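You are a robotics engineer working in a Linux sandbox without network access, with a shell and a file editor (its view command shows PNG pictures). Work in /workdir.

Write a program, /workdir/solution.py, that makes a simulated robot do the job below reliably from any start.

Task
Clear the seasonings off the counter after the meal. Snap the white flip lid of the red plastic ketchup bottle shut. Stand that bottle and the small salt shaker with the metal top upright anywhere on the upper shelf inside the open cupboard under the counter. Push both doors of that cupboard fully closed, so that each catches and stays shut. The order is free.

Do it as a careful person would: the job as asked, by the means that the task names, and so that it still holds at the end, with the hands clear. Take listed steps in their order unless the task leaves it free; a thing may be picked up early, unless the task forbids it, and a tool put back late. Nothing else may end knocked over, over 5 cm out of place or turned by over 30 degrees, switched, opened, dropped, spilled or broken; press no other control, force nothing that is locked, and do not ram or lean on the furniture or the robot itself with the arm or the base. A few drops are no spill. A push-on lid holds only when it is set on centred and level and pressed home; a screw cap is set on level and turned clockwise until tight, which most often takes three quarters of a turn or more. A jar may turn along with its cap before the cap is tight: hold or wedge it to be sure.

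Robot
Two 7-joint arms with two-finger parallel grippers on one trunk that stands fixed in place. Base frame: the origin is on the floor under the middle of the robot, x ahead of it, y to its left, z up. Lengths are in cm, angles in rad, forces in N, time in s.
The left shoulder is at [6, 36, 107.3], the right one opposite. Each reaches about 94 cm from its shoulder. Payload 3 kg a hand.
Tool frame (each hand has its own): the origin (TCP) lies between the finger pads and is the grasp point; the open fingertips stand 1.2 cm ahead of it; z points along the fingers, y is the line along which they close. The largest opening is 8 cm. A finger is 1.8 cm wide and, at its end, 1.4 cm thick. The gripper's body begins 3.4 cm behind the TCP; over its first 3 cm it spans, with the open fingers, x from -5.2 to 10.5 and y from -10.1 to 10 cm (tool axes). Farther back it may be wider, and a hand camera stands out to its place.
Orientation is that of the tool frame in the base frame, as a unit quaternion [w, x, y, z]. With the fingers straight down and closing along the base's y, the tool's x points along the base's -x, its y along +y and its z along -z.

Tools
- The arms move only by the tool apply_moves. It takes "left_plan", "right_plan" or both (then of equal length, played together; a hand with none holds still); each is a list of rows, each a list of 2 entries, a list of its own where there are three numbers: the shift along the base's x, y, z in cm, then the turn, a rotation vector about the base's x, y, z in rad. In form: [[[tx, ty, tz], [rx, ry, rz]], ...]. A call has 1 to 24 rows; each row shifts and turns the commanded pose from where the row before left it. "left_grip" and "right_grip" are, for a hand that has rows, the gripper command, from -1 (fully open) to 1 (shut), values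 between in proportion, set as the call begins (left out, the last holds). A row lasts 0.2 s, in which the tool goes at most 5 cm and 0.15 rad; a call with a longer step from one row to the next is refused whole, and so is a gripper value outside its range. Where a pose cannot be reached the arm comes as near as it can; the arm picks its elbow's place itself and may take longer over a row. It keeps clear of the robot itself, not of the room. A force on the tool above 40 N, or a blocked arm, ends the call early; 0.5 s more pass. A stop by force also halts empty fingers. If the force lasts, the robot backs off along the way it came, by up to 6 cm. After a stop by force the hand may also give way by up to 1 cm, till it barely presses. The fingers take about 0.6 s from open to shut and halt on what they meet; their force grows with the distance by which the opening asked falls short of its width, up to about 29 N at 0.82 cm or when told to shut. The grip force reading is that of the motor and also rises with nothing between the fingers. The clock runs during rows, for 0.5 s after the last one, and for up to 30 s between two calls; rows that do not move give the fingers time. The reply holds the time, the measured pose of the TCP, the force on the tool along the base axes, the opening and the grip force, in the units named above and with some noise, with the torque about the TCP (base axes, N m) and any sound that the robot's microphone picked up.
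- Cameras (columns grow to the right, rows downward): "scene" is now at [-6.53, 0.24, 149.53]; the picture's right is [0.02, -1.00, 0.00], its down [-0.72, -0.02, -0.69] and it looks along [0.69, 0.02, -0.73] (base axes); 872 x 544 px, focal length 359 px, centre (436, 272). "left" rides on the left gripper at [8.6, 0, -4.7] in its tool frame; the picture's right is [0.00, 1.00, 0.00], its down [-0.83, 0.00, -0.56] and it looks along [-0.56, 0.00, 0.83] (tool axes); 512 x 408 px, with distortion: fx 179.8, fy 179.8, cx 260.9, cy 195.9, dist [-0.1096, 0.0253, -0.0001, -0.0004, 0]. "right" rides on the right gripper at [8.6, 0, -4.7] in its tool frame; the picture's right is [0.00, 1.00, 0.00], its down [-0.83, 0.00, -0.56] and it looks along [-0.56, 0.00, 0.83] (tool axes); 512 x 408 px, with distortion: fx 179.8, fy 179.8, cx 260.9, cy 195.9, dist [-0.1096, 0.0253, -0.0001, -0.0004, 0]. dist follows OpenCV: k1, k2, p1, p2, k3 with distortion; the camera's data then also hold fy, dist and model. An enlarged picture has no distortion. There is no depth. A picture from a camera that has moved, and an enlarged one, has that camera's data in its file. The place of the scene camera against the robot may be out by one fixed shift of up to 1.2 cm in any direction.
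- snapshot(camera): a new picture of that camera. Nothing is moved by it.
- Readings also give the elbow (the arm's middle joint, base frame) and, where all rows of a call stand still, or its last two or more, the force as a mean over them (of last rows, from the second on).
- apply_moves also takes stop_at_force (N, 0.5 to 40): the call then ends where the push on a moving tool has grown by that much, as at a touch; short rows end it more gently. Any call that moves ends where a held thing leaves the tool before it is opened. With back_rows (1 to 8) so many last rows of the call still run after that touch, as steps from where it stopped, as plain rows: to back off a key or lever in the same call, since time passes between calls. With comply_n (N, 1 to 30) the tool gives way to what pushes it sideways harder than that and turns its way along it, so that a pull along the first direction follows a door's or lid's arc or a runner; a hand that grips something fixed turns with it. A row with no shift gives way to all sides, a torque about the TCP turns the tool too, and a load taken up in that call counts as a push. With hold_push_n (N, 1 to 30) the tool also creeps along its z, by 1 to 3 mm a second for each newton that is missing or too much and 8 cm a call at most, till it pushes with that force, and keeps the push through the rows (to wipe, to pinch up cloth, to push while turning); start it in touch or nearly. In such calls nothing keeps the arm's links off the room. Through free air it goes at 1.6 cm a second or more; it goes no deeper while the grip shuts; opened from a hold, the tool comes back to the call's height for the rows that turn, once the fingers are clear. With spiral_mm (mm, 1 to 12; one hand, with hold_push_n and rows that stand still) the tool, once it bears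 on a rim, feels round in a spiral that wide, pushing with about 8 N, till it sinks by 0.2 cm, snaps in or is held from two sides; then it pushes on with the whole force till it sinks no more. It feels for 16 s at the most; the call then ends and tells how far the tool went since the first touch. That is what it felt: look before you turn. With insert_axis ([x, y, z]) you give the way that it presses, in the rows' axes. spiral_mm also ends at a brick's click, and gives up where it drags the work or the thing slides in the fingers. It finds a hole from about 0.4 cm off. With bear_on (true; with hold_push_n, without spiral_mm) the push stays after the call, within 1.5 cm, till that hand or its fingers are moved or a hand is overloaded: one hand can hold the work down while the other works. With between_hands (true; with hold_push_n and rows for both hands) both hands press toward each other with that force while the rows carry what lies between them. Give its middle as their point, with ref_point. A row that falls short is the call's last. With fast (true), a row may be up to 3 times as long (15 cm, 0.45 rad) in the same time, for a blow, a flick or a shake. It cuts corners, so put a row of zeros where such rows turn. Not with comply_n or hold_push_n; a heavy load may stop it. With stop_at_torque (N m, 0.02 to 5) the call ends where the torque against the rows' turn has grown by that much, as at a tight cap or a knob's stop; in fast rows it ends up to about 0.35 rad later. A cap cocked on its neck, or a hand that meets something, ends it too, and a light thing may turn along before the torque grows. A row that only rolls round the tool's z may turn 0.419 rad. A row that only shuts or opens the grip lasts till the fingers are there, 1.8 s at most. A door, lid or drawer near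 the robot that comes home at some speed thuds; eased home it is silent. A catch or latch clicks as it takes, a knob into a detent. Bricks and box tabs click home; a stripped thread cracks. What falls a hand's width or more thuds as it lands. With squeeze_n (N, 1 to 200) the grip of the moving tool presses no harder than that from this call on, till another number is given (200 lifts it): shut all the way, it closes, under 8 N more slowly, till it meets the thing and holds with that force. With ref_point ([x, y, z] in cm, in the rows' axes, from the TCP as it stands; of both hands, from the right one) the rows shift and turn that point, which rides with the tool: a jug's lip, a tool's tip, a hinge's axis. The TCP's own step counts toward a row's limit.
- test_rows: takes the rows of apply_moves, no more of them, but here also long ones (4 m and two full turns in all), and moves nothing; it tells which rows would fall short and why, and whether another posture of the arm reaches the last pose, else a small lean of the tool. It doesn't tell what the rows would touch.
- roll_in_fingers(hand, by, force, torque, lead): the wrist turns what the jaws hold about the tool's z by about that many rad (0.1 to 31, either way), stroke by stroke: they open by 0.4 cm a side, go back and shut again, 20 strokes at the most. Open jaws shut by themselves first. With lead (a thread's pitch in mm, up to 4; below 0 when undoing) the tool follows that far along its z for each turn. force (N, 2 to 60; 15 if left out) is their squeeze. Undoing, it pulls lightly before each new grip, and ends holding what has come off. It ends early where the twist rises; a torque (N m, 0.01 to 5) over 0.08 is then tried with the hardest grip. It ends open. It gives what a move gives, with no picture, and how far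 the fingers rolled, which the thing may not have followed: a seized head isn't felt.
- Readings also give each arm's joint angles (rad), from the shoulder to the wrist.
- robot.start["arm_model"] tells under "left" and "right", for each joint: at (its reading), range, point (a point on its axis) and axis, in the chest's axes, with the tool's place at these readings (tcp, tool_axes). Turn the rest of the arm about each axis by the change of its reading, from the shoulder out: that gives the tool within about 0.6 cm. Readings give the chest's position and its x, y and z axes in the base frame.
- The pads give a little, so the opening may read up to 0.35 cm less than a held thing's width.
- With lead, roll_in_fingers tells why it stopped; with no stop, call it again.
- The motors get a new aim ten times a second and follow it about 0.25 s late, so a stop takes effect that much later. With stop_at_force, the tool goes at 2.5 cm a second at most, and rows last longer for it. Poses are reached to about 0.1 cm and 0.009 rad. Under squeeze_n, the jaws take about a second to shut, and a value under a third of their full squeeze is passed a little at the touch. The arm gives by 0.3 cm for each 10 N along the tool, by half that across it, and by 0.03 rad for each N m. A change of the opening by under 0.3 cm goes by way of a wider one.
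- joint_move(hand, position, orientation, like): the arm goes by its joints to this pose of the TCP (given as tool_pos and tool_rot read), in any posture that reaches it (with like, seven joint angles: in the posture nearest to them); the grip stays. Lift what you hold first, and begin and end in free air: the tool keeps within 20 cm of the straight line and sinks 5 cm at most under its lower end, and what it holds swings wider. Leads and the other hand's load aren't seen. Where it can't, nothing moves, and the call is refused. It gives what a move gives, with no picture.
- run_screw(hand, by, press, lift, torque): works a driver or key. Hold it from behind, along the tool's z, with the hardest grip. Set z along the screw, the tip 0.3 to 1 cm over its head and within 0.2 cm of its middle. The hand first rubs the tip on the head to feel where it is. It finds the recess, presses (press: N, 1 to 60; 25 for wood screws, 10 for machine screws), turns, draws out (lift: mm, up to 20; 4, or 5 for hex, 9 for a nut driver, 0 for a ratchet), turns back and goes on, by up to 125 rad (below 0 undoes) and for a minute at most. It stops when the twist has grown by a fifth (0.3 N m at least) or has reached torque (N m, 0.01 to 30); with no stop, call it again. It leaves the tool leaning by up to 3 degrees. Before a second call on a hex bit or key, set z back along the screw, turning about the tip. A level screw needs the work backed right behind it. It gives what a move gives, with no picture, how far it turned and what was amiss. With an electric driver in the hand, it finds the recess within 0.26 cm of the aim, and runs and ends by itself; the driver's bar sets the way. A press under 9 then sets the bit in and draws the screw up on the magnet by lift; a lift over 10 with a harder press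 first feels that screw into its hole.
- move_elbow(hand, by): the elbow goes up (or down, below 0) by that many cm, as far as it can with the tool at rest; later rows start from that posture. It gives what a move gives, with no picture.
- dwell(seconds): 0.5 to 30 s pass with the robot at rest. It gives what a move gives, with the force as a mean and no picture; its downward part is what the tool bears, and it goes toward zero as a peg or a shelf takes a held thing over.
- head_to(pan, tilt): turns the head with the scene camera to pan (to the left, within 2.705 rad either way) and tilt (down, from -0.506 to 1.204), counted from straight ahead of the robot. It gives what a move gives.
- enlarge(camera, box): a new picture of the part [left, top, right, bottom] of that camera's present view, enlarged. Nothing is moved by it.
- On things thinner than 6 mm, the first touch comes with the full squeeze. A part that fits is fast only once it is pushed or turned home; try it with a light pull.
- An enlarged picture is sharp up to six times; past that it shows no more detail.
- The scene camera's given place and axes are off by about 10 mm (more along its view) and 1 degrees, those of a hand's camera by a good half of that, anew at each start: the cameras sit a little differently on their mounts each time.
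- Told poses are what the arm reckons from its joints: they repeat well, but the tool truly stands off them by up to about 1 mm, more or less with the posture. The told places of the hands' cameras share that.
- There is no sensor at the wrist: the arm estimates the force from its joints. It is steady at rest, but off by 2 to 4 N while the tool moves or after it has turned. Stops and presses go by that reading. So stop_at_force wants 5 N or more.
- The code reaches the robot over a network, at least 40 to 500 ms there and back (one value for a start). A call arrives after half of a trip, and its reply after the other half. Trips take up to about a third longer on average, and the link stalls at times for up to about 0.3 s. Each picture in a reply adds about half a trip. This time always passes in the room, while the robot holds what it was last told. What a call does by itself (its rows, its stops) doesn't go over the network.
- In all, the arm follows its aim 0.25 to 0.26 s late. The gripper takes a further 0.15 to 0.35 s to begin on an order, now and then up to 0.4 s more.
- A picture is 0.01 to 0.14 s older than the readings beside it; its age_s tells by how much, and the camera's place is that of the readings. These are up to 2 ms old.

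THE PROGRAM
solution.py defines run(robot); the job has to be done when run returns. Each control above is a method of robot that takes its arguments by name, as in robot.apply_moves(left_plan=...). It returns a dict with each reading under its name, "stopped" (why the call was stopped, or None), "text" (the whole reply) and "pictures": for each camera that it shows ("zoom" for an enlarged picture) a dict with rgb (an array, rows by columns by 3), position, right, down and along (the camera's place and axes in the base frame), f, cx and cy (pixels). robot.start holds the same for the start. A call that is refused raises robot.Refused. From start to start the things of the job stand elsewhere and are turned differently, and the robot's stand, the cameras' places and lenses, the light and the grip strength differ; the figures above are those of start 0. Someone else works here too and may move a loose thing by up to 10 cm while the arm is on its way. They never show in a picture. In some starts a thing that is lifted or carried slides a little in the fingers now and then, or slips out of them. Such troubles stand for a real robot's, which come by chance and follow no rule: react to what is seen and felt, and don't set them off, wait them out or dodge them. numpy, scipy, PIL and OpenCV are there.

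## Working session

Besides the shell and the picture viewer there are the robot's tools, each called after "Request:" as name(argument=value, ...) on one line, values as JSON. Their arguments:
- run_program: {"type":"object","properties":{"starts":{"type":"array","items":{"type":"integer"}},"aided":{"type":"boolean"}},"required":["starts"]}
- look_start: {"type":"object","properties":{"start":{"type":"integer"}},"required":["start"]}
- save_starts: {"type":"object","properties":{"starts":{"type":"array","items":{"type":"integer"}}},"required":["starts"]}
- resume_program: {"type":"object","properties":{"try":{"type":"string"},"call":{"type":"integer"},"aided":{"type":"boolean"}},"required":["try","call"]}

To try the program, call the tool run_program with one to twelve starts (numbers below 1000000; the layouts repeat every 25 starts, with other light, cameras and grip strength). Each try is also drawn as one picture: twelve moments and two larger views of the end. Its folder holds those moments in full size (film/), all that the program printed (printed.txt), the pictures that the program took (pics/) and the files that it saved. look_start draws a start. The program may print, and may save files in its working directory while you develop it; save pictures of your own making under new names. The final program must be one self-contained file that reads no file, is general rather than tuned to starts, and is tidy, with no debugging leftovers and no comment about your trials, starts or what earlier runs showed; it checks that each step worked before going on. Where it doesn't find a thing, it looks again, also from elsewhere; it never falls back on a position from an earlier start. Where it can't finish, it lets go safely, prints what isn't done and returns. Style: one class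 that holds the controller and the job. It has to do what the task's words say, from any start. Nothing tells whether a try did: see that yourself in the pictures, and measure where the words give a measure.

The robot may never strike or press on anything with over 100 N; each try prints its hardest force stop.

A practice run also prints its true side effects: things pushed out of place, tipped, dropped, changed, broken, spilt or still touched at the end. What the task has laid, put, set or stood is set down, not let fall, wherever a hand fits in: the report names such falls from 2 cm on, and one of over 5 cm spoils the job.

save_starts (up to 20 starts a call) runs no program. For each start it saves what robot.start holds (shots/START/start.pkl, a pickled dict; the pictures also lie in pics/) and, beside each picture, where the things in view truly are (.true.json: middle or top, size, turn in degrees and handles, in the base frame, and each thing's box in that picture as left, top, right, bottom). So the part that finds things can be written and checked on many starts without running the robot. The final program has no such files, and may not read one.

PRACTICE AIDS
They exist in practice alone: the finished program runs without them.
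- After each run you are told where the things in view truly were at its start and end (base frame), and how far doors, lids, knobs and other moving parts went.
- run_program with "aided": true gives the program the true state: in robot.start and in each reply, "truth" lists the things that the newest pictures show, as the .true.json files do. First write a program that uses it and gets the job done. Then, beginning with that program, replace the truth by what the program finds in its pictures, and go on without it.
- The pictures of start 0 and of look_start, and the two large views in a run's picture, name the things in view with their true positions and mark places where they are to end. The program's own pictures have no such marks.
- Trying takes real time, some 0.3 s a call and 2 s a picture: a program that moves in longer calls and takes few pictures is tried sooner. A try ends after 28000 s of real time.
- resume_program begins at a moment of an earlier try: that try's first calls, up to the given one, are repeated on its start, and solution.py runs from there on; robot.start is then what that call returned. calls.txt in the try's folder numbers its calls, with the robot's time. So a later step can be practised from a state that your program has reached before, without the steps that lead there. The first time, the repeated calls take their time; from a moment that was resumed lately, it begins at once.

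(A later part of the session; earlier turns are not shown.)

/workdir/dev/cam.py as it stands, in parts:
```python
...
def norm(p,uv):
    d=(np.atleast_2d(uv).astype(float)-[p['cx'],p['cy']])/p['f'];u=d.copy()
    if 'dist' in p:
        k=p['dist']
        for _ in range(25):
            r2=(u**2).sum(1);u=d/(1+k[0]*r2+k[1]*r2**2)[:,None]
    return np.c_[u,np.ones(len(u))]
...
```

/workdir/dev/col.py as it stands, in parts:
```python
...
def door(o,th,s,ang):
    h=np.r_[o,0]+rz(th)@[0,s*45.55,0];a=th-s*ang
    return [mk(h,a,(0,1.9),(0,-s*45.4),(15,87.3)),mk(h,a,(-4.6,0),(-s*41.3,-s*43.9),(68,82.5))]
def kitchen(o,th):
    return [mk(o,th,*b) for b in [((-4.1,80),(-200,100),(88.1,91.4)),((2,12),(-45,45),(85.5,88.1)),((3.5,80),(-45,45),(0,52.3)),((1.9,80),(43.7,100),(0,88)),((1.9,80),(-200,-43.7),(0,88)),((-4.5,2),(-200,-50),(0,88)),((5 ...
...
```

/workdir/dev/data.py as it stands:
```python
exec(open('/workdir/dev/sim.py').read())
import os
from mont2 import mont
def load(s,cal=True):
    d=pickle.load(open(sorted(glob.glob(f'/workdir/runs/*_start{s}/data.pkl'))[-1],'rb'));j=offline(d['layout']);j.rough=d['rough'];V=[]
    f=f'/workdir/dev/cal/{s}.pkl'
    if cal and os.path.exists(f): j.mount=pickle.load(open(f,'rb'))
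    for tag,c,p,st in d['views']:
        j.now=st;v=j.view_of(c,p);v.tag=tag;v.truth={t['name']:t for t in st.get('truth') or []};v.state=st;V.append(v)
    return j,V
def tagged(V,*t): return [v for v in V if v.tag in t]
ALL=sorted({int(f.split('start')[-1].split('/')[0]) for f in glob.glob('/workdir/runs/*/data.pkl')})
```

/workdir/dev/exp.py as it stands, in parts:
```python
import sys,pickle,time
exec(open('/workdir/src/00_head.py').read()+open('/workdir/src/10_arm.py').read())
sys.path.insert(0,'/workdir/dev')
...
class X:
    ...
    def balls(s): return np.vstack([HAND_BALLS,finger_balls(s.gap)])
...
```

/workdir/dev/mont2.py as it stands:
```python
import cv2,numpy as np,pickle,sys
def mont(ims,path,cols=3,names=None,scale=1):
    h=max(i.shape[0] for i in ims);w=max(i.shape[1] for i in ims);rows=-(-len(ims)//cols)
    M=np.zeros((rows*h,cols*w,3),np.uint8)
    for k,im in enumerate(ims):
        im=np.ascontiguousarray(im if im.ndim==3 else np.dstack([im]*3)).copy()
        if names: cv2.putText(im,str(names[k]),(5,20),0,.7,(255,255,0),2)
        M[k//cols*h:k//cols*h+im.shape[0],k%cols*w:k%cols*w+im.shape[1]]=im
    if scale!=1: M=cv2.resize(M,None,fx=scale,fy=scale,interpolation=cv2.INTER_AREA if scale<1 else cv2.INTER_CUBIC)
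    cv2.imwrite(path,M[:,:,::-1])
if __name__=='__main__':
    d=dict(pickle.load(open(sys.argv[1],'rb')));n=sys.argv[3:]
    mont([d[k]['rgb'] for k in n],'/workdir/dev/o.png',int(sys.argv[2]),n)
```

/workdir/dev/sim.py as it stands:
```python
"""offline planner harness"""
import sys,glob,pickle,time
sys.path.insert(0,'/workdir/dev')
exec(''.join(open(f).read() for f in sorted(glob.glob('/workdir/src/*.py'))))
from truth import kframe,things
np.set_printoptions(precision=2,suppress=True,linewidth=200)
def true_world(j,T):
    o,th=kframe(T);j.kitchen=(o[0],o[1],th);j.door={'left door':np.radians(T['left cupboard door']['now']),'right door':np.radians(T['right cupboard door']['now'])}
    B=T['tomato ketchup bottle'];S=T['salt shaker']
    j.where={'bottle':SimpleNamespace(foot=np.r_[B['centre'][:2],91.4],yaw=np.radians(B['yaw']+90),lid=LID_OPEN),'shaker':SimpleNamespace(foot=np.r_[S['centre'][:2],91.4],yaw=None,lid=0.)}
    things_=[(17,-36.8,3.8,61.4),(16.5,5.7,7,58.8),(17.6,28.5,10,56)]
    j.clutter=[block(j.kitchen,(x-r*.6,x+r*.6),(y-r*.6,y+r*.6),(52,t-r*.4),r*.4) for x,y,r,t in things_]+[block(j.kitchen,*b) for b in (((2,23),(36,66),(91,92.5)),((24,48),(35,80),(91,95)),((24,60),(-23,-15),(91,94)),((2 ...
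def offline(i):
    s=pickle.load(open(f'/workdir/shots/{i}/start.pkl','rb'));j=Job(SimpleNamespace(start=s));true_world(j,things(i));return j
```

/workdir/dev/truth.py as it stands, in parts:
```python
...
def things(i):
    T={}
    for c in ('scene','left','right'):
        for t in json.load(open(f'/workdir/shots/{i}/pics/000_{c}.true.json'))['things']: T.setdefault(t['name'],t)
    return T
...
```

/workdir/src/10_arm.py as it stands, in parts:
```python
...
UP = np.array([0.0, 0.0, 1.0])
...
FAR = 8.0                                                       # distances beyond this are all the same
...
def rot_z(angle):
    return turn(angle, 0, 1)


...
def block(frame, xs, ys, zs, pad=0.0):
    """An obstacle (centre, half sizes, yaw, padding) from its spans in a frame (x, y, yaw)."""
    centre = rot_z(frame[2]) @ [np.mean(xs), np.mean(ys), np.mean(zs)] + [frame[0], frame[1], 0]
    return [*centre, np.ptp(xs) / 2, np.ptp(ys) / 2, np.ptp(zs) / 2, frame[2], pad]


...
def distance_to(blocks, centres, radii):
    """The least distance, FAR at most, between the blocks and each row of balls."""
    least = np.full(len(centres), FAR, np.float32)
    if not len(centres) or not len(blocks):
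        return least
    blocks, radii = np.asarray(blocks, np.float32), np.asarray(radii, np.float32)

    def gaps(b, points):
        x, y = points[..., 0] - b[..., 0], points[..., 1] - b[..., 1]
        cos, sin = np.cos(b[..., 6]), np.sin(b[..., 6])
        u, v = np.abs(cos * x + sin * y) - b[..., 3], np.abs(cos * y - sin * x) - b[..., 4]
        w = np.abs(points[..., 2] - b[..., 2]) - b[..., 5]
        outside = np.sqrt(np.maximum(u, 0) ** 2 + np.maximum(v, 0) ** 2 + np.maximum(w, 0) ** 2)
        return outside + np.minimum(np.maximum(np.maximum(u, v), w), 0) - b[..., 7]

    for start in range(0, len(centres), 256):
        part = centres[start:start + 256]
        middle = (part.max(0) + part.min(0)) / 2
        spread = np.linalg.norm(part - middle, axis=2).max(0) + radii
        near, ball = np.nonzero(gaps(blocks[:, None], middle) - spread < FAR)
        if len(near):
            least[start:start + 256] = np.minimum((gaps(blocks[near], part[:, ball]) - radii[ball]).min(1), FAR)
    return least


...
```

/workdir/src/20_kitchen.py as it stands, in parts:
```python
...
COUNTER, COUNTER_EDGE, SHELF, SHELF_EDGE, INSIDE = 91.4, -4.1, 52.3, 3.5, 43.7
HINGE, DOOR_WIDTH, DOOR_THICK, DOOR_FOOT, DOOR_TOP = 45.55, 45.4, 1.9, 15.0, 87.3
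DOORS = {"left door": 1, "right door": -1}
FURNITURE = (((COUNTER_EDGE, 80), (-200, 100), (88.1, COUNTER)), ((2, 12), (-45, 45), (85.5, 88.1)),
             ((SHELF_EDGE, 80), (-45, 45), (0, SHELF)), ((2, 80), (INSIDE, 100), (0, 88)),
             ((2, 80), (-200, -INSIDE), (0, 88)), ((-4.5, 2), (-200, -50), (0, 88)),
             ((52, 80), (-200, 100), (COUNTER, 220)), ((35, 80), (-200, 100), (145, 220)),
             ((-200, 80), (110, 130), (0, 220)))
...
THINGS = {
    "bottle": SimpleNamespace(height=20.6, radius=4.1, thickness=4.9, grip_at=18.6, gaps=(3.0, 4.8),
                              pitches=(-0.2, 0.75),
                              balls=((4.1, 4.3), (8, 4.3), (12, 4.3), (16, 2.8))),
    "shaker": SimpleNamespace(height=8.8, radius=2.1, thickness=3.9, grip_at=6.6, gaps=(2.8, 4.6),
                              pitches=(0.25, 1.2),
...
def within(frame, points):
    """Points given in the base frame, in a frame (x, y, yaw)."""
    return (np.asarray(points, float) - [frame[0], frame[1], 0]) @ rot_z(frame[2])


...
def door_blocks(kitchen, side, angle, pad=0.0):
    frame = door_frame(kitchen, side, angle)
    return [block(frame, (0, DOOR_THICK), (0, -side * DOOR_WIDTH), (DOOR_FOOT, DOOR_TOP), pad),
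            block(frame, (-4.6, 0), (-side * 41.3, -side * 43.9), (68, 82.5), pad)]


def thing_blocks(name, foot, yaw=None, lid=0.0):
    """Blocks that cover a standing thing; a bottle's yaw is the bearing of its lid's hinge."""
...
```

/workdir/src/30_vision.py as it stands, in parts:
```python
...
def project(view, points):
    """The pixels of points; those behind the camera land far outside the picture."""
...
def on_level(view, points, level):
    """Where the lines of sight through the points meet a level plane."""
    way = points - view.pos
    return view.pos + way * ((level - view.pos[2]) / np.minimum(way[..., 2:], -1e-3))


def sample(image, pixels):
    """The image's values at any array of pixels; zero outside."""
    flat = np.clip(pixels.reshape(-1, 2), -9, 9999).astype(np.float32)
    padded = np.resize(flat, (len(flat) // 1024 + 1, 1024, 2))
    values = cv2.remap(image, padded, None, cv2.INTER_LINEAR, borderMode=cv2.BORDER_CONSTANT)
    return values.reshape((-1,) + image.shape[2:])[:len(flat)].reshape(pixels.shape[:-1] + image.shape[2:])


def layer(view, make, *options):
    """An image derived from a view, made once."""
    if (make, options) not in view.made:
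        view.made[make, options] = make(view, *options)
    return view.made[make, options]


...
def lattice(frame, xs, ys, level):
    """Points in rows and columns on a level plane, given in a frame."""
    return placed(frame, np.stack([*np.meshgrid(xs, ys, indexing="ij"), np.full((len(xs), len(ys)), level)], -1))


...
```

View /workdir/dev/o.png

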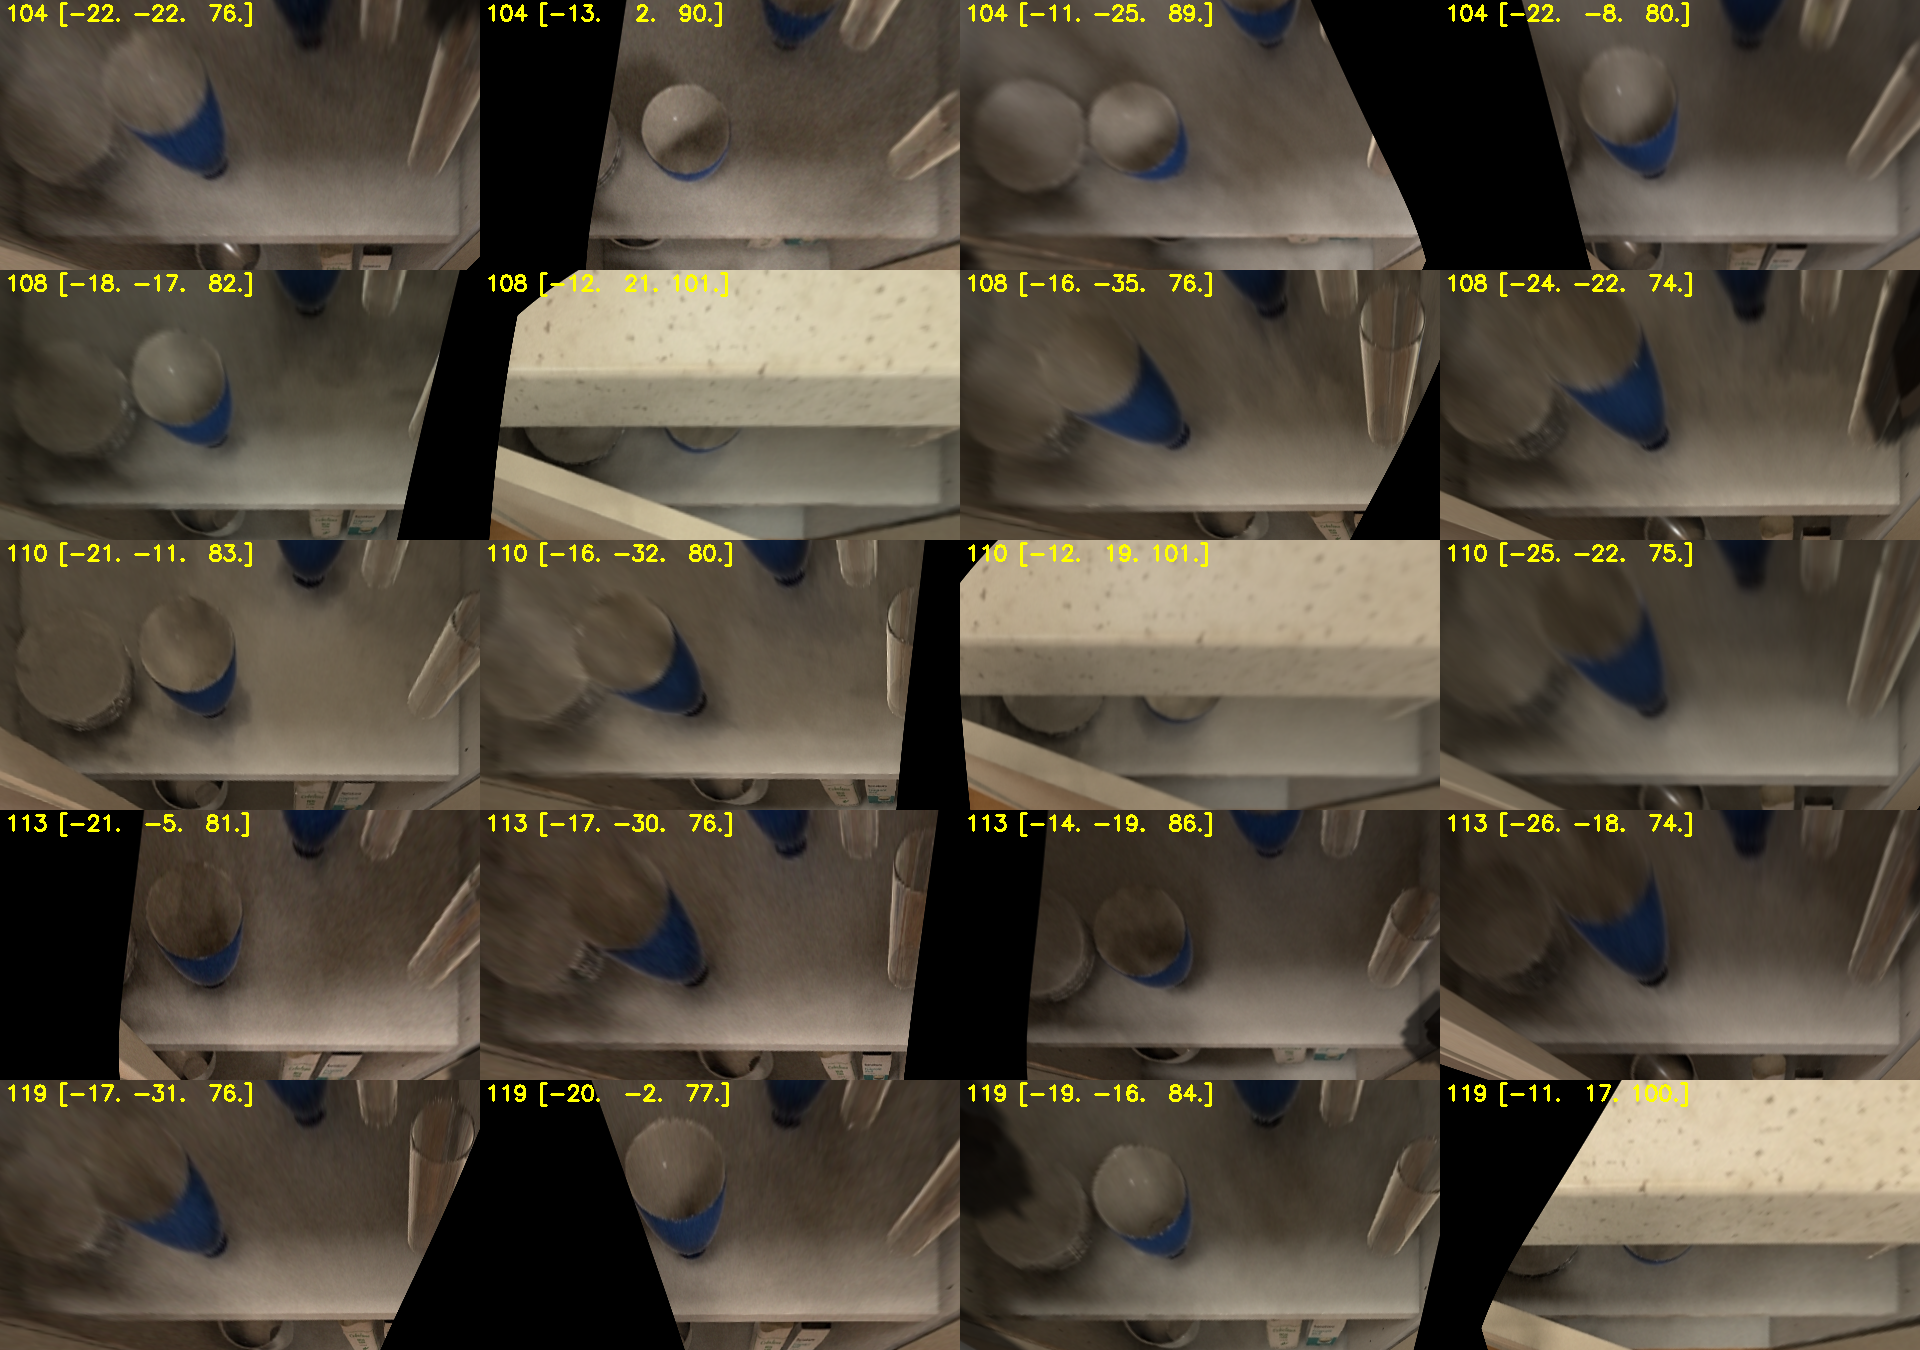

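```bash
cd /workdir && cat > dev/o2.py <<'E'
exec(open('/workdir/dev/data.py').read())
CELL=.5
def screens(j): return [block(j.kitchen,*FURNITURE[k]) for k in (0,3,4)]+[door_blocks(j.kitchen,DOORS[n],a)[0] for n,a in j.door.items()]
def in_sight(eyes,points,blocks,gap=1.0):
    lines=points[:,None]+(eyes-points)[:,None]*np.linspace(.08,1,24)[:,None]
    return distance_to(blocks,lines.astype(np.float32),np.zeros(24))>gap
def bare(j,v,level):
    edge=SHELF_EDGE if level==SHELF else COUNTER_EDGE
    P=lattice(j.kitchen,np.arange(edge+1.5,52,CELL),np.arange(-43,43.1,CELL) if level==SHELF else np.arange(-70,70,CELL),level)
    px=project(v,P);shown=sample(v.clear,px)>.9
    if level==SHELF: shown&=in_sight(v.pos,P.reshape(-1,3),screens(j)).reshape(shown.shape)
    T=sample(layer(v,tones,.8),px);T=cv2.medianBlur(T,3)
    row=np.array([np.median(t[m],0) if m.sum()>20 else np.zeros(3) for t,m in zip(T,shown)])
    D=T-row[:,None]
    G=np.sqrt(sum(ndimage.gaussian_gradient_magnitude(D[...,c].astype(np.float32),1.3)**2 for c in range(3)))/CELL
    return T,D,G,shown
ims=[];names=[]
for s in map(int,sys.argv[2:]):
    j,V=load(s)
    for v in tagged(V,sys.argv[1]):
        T,D,G,shown=bare(j,v,SHELF if v.tag=='shelf' else COUNTER)
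        im=np.dstack([np.clip(G/.12,0,1),np.clip(G/.06,0,1)*0+(G>.05)*.3,np.clip(np.abs(D[...,0])/.5,0,1)])*255*shown[...,None]+(~shown)[...,None]*80
        ims.append(im[::-1,::-1].astype(np.uint8));names.append('')
mont(ims,'/workdir/dev/o.png',4 if sys.argv[1]=='shelf' else 3,names,2.6 if sys.argv[1]=='shelf' else 2)
E
python dev/o2.py shelf 104 108 110 113 119 120
```

```text
(no output)
```

View /workdir/dev/o.png

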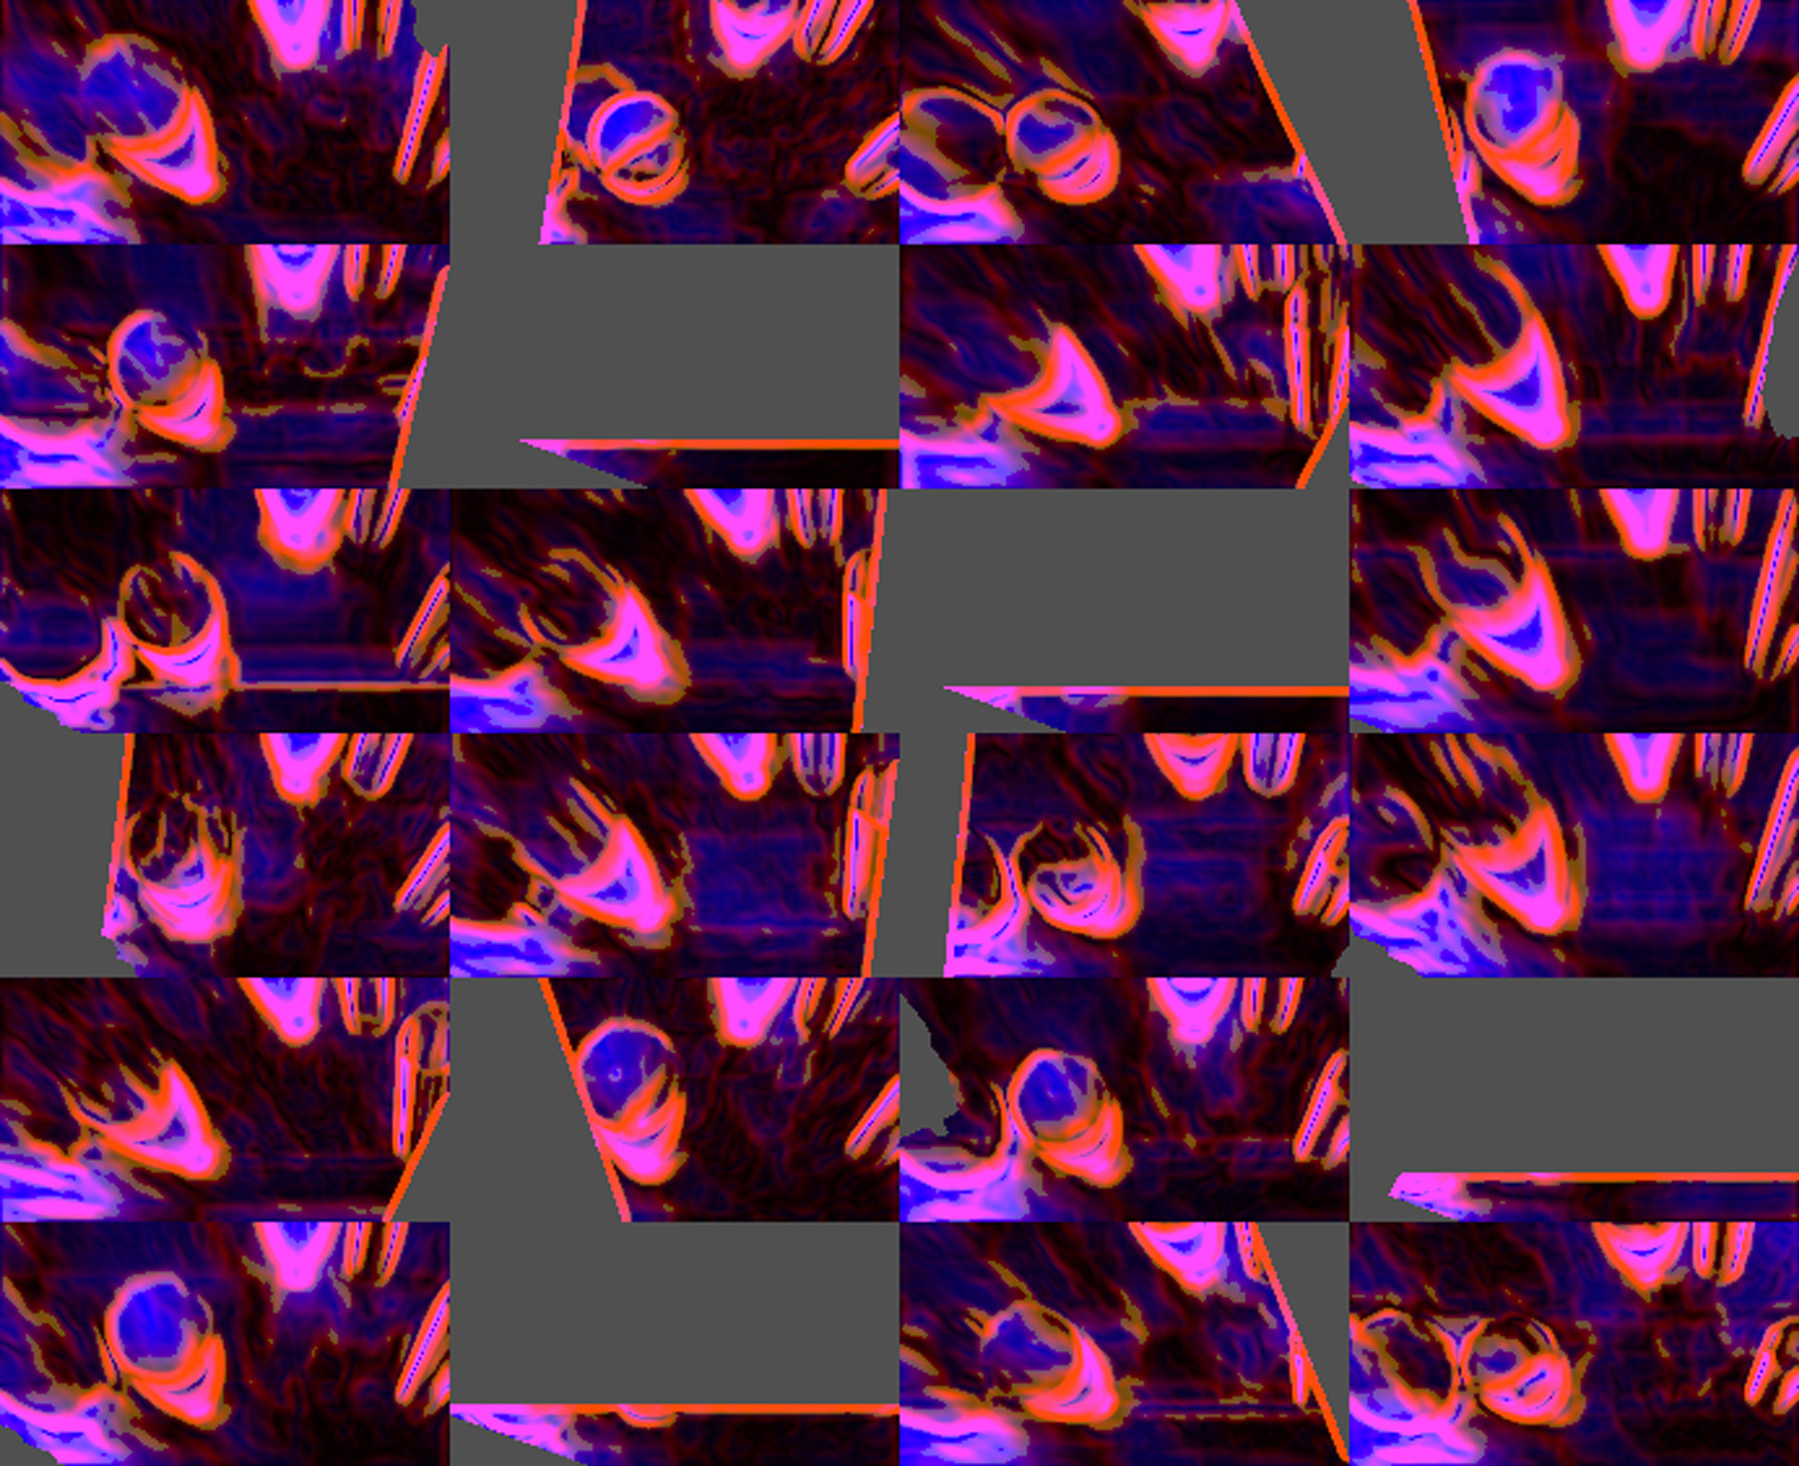

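```bash
cd /workdir && cat > src/36_clutter.py <<'E'


# ------------------------------------------------------------------ seeing what else is in the way
def in_sight(eyes, points, screens):
    """Whether the lines from the points to the eyes pass the screens (blocks) by."""
    lines = points[..., None, :] + (eyes - points)[..., None, :] * np.linspace(0, 1, 20)[:, None] ** 1.5
    return distance_to(screens, lines.reshape(-1, 20, 3).astype(np.float32), np.zeros(20)).reshape(lines.shape[:-2]) > 0.7


def bare_surface(view, spots, screens):
    """Which spots (in rows from a front edge inward) a view shows, and which of them it shows bare."""
    pixels = project(view, spots)
    shown = ndimage.minimum_filter((sample(view.clear, pixels) > 0.9) & in_sight(view.pos, spots, screens), 5)
    flat = cv2.medianBlur(sample(layer(view, tones, 0.8), pixels), 5)
    inward, across = (ndimage.gaussian_filter(flat, (1.3, 1.3, 0), order) for order in ((1, 0, 0), (0, 1, 0)))
    for values in (flat, inward):
        values -= np.ma.median(np.ma.masked_where(np.dstack([~shown] * 3), values), 1).filled(0)[:, None]
    even = ((inward ** 2 + across ** 2).sum(2) < 0.035 ** 2) & (((flat / [0.45, 0.15, 0.2]) ** 2).sum(2) < 1)
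    reached = ndimage.grey_opening(even | ~shown, 3)
    for row in range(1, len(reached)):
        reached[row] &= ndimage.maximum_filter1d(reached[row - 1], 3)
    return shown, shown & reached


def carve(views, kitchen, level, screens, things):
    """Distances from all that the views leave possible on the counter or the shelf, apart from the things.

    A place is empty if bare surface shows through it. The rest counts if it rests on surface not seen bare."""
    edge, width, height = SURFACES[level]
    xs, ys = np.arange(edge + 1.5, 52, 0.5), np.arange(-width, width, 0.5)
    spots = lattice(kitchen, xs, ys, level)
    screens = screens + [b for name, thing in things.items() for b in thing_blocks(name, thing.foot, thing.yaw, thing.lid)]
    shown, bare = np.stack([bare_surface(view, spots, screens) for view in views], 1)
    taken = ~bare.any(0)
    for name, thing in things.items():
        taken &= np.linalg.norm(spots - thing.foot, axis=2) > THINGS[name].radius + np.where(shown.any(0), 3.5, 9)
    layers = [ndimage.grey_opening(taken, 4)[::2, ::2]]
    near = ndimage.distance_transform_edt(~layers[0]) < 4.5
    for z in range(1, height):
        layers.append(ndimage.maximum_filter(layers[-1], 3) & near)
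        for view, seen in zip(views, bare):
            behind = within(kitchen, on_level(view, spots[::2, ::2] + z * UP, level))
            layers[-1] &= sample(np.float32(seen), 2 * (behind[..., 1::-1] - [ys[0], xs[0]])) < 0.5
    apart = np.float32(ndimage.distance_transform_edt(~np.pad(np.dstack(layers), 15)))
    corner, axes = np.float32(spots[0, 0]), np.float32(rot_z(kitchen[2]))

    def distances(points):
        index = np.moveaxis(((points - corner) @ axes + 15.5).astype(int), -1, 0)
        return apart.flat[np.ravel_multi_index(index, apart.shape, mode="clip")]

    return distances
E
python - <<'E'
import re
p='/workdir/src/20_kitchen.py';s=open(p).read()
s=s.replace('''DOORS = {"left door"''','''SURFACES = {COUNTER: (COUNTER_EDGE, 70, 27), SHELF: (SHELF_EDGE, 42, 30)}    # front edge, half width, room for things
DOORS = {"left door"''')
open(p,'w').write(s)
p='/workdir/src/10_arm.py';s=open(p).read()
s=s.replace('''    """The least distance, FAR at most, between the blocks and each row of balls."""
    least = np.full(len(centres), FAR, np.float32)
    if not len(centres) or not len(blocks):
        return least
    blocks, radii = np.asarray(blocks, np.float32), np.asarray(radii, np.float32)
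''','''    """The least distance, FAR at most, between the blocks and each row of balls.

    A block may also be a function that gives the distances of points."""
    least, radii = np.full(len(centres), FAR, np.float32), np.asarray(radii, np.float32)
    for distances in filter(callable, blocks):
        least = np.minimum(least, (distances(centres) - radii).min(1))
    blocks = np.array([b for b in blocks if not callable(b)], np.float32).reshape(-1, 8)
''').replace('''            least[start:start + 256] = np.minimum((gaps(blocks[near], part[:, ball]) - radii[ball]).min(1), FAR)
''','''            some = least[start:start + 256]
            np.minimum(some, (gaps(blocks[near], part[:, ball]) - radii[ball]).min(1), out=some)
''')
open(p,'w').write(s)
E
cat > dev/o3.py <<'E'
exec(open('/workdir/dev/data.py').read())
def screens(j): return [block(j.kitchen,*FURNITURE[k]) for k in (0,3,4)]+[door_blocks(j.kitchen,DOORS[n],a)[0] for n,a in j.door.items()]
ims=[];names=[]
for s in map(int,sys.argv[1:]) if sys.argv[1:] else ALL:
    j,V=load(s);row=[];t=time.time()
    for tag,L in (('counter',COUNTER),('shelf',SHELF)):
        f=carve(tagged(V,tag),j.kitchen,L,screens(j) if L==SHELF else [],j.where if L==COUNTER else {})
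        w=SURFACES[L][1]+2;P=lattice(j.kitchen,np.arange(53,-6,-.5),np.arange(w,-w,-.5),L)
        H=np.max([(f(P+z*UP)<.5)*(z+1) for z in range(30)],0)
        im=cv2.applyColorMap(np.uint8(H*8.5),cv2.COLORMAP_TURBO)[...,::-1].copy();im[H==0]=255
        C=[(*within(j.kitchen,w_.foot)[:2],THINGS[n].radius) for n,w_ in j.where.items()] if L==COUNTER else [(17,-36.8,3.8),(16.5,5.7,7),(17.6,28.5,10)]
        for x,y,r in C: cv2.circle(im,(int((w-y)*2),int((53-x)*2)),int(r*2),(0,0,0),1)
        row+=[im,np.zeros((len(im),3,3),np.uint8)]
    ims.append(np.pad(np.hstack(row),((0,3),(0,0),(0,0))));names.append(s)
print(time.time()-t)
mont(ims,'/workdir/dev/o.png',3,names,1.35)
E
python dev/o3.py
```

```text
1.0536119937896729
```

View /workdir/dev/o.png

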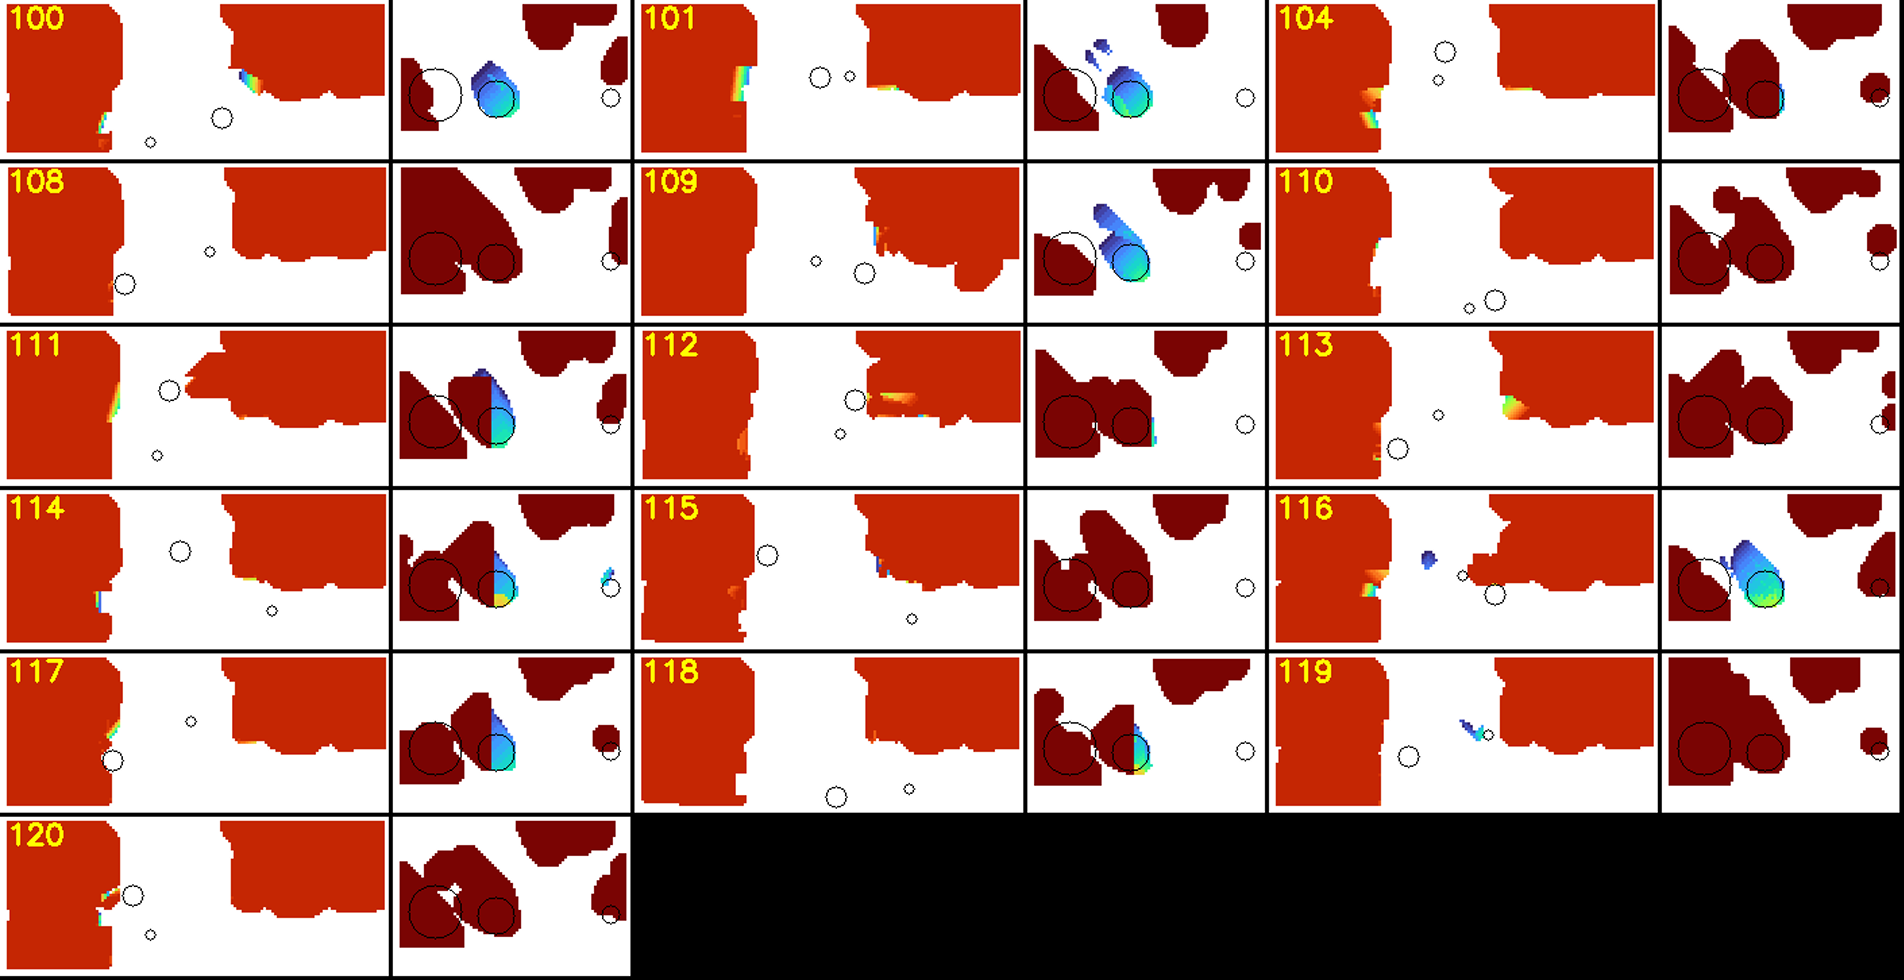

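```bash
cd /workdir && python - <<'E'
p='/workdir/src/36_clutter.py';s=open(p).read()
s=s[:s.index('def carve')]+'''def find_clutter(views, kitchen, level, screens, things):
    """A function for the distance from all places on the counter or the shelf that the views do not show bare."""
    edge, width, height, overhang = SURFACES[level]
    spots = lattice(kitchen, np.arange(edge + 1.5, 52, 0.5), np.arange(-width, width, 0.5), level)
    screens = screens + [b for name, thing in things.items() for b in thing_blocks(name, thing.foot, thing.yaw, thing.lid)]
    shown, bare = np.sum([bare_surface(view, spots, screens) for view in views], 0)
    taken = bare <= 0.4 * shown
    for name, thing in things.items():
        taken &= np.linalg.norm(spots - thing.foot, axis=2) > THINGS[name].radius + np.where(shown > 1, 3.5, 9)
    apart = np.float32(ndimage.distance_transform_edt(~np.pad(ndimage.grey_opening(taken, 4), 40)) / 2 - overhang)
    corner, axes = np.float32(spots[0, 0]), np.float32(rot_z(kitchen[2]))

    def distances(points):
        x, y, z = np.moveaxis((points - corner) @ axes, -1, 0)
        across = apart.flat[np.ravel_multi_index([(2 * v + 40.5).astype(int) for v in (x, y)], apart.shape, mode="clip")]
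        return np.hypot(np.maximum(across, 0), np.maximum(np.abs(z - height / 2) - height / 2, 0))

    return distances
'''
s=s.replace('grey_opening(even | ~shown, 3)','grey_opening(even | ~shown, 7)')
open(p,'w').write(s)
p='/workdir/src/20_kitchen.py';s=open(p).read()
s=s.replace('''SURFACES = {COUNTER: (COUNTER_EDGE, 70, 27), SHELF: (SHELF_EDGE, 42, 30)}    # front edge, half width, room for things
''','''# For each surface: its front edge, its half width, and the height and overhang allowed for what lies on it.
SURFACES = {COUNTER: (COUNTER_EDGE, 90, 4.0, 0.0), SHELF: (SHELF_EDGE, 43, 10.0, 1.5)}
''')
open(p,'w').write(s)
p='/workdir/dev/o3.py';s=open(p).read()
s=s.replace('carve(','find_clutter(').replace("H=np.max([(f(P+z*UP)<.5)*(z+1) for z in range(30)],0)","H=(f(P+UP)<.1)*10").replace(",1.35)",",1.15)")
open(p,'w').write(s)
E
python dev/o3.py
```

```text
0.9789199829101562
```

View /workdir/dev/o.png

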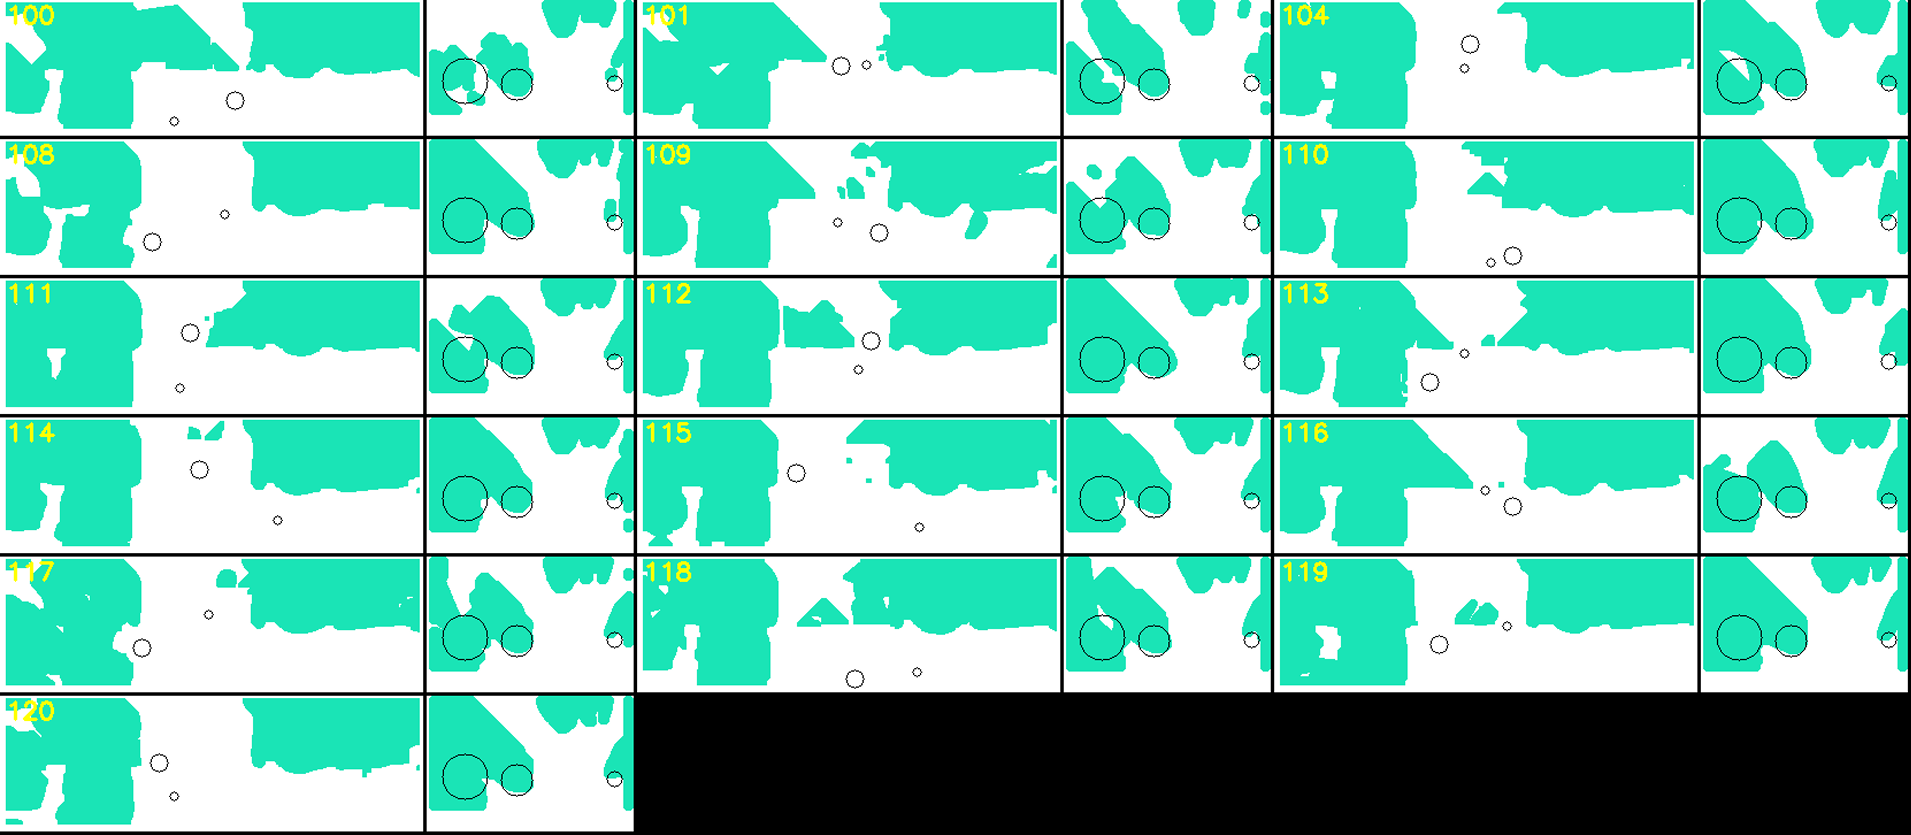

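```bash
cd /workdir && python - <<'E'
p='/workdir/src/36_clutter.py';s=open(p).read()
s=s.replace('''    for values in (flat, inward):
        values -= np.ma.median(np.ma.masked_where(np.dstack([~shown] * 3), values), 1).filled(0)[:, None]
''','''    middle = shown & (np.linalg.norm(spots - spots.mean(1, keepdims=True), axis=2) < 32)
    for values in (flat, inward):
        values -= np.ma.median(np.ma.masked_where(np.dstack([~middle] * 3), values), 1).filled(0)[:, None]
    shown &= middle.sum(1, keepdims=True) > 30
''')
open(p,'w').write(s)
p='/workdir/src/20_kitchen.py';s=open(p).read()
s=s.replace("43, 10.0, 1.5","41, 10.0, 2.5")
open(p,'w').write(s)
E
python dev/o3.py
```

```text
1.054521083831787
```

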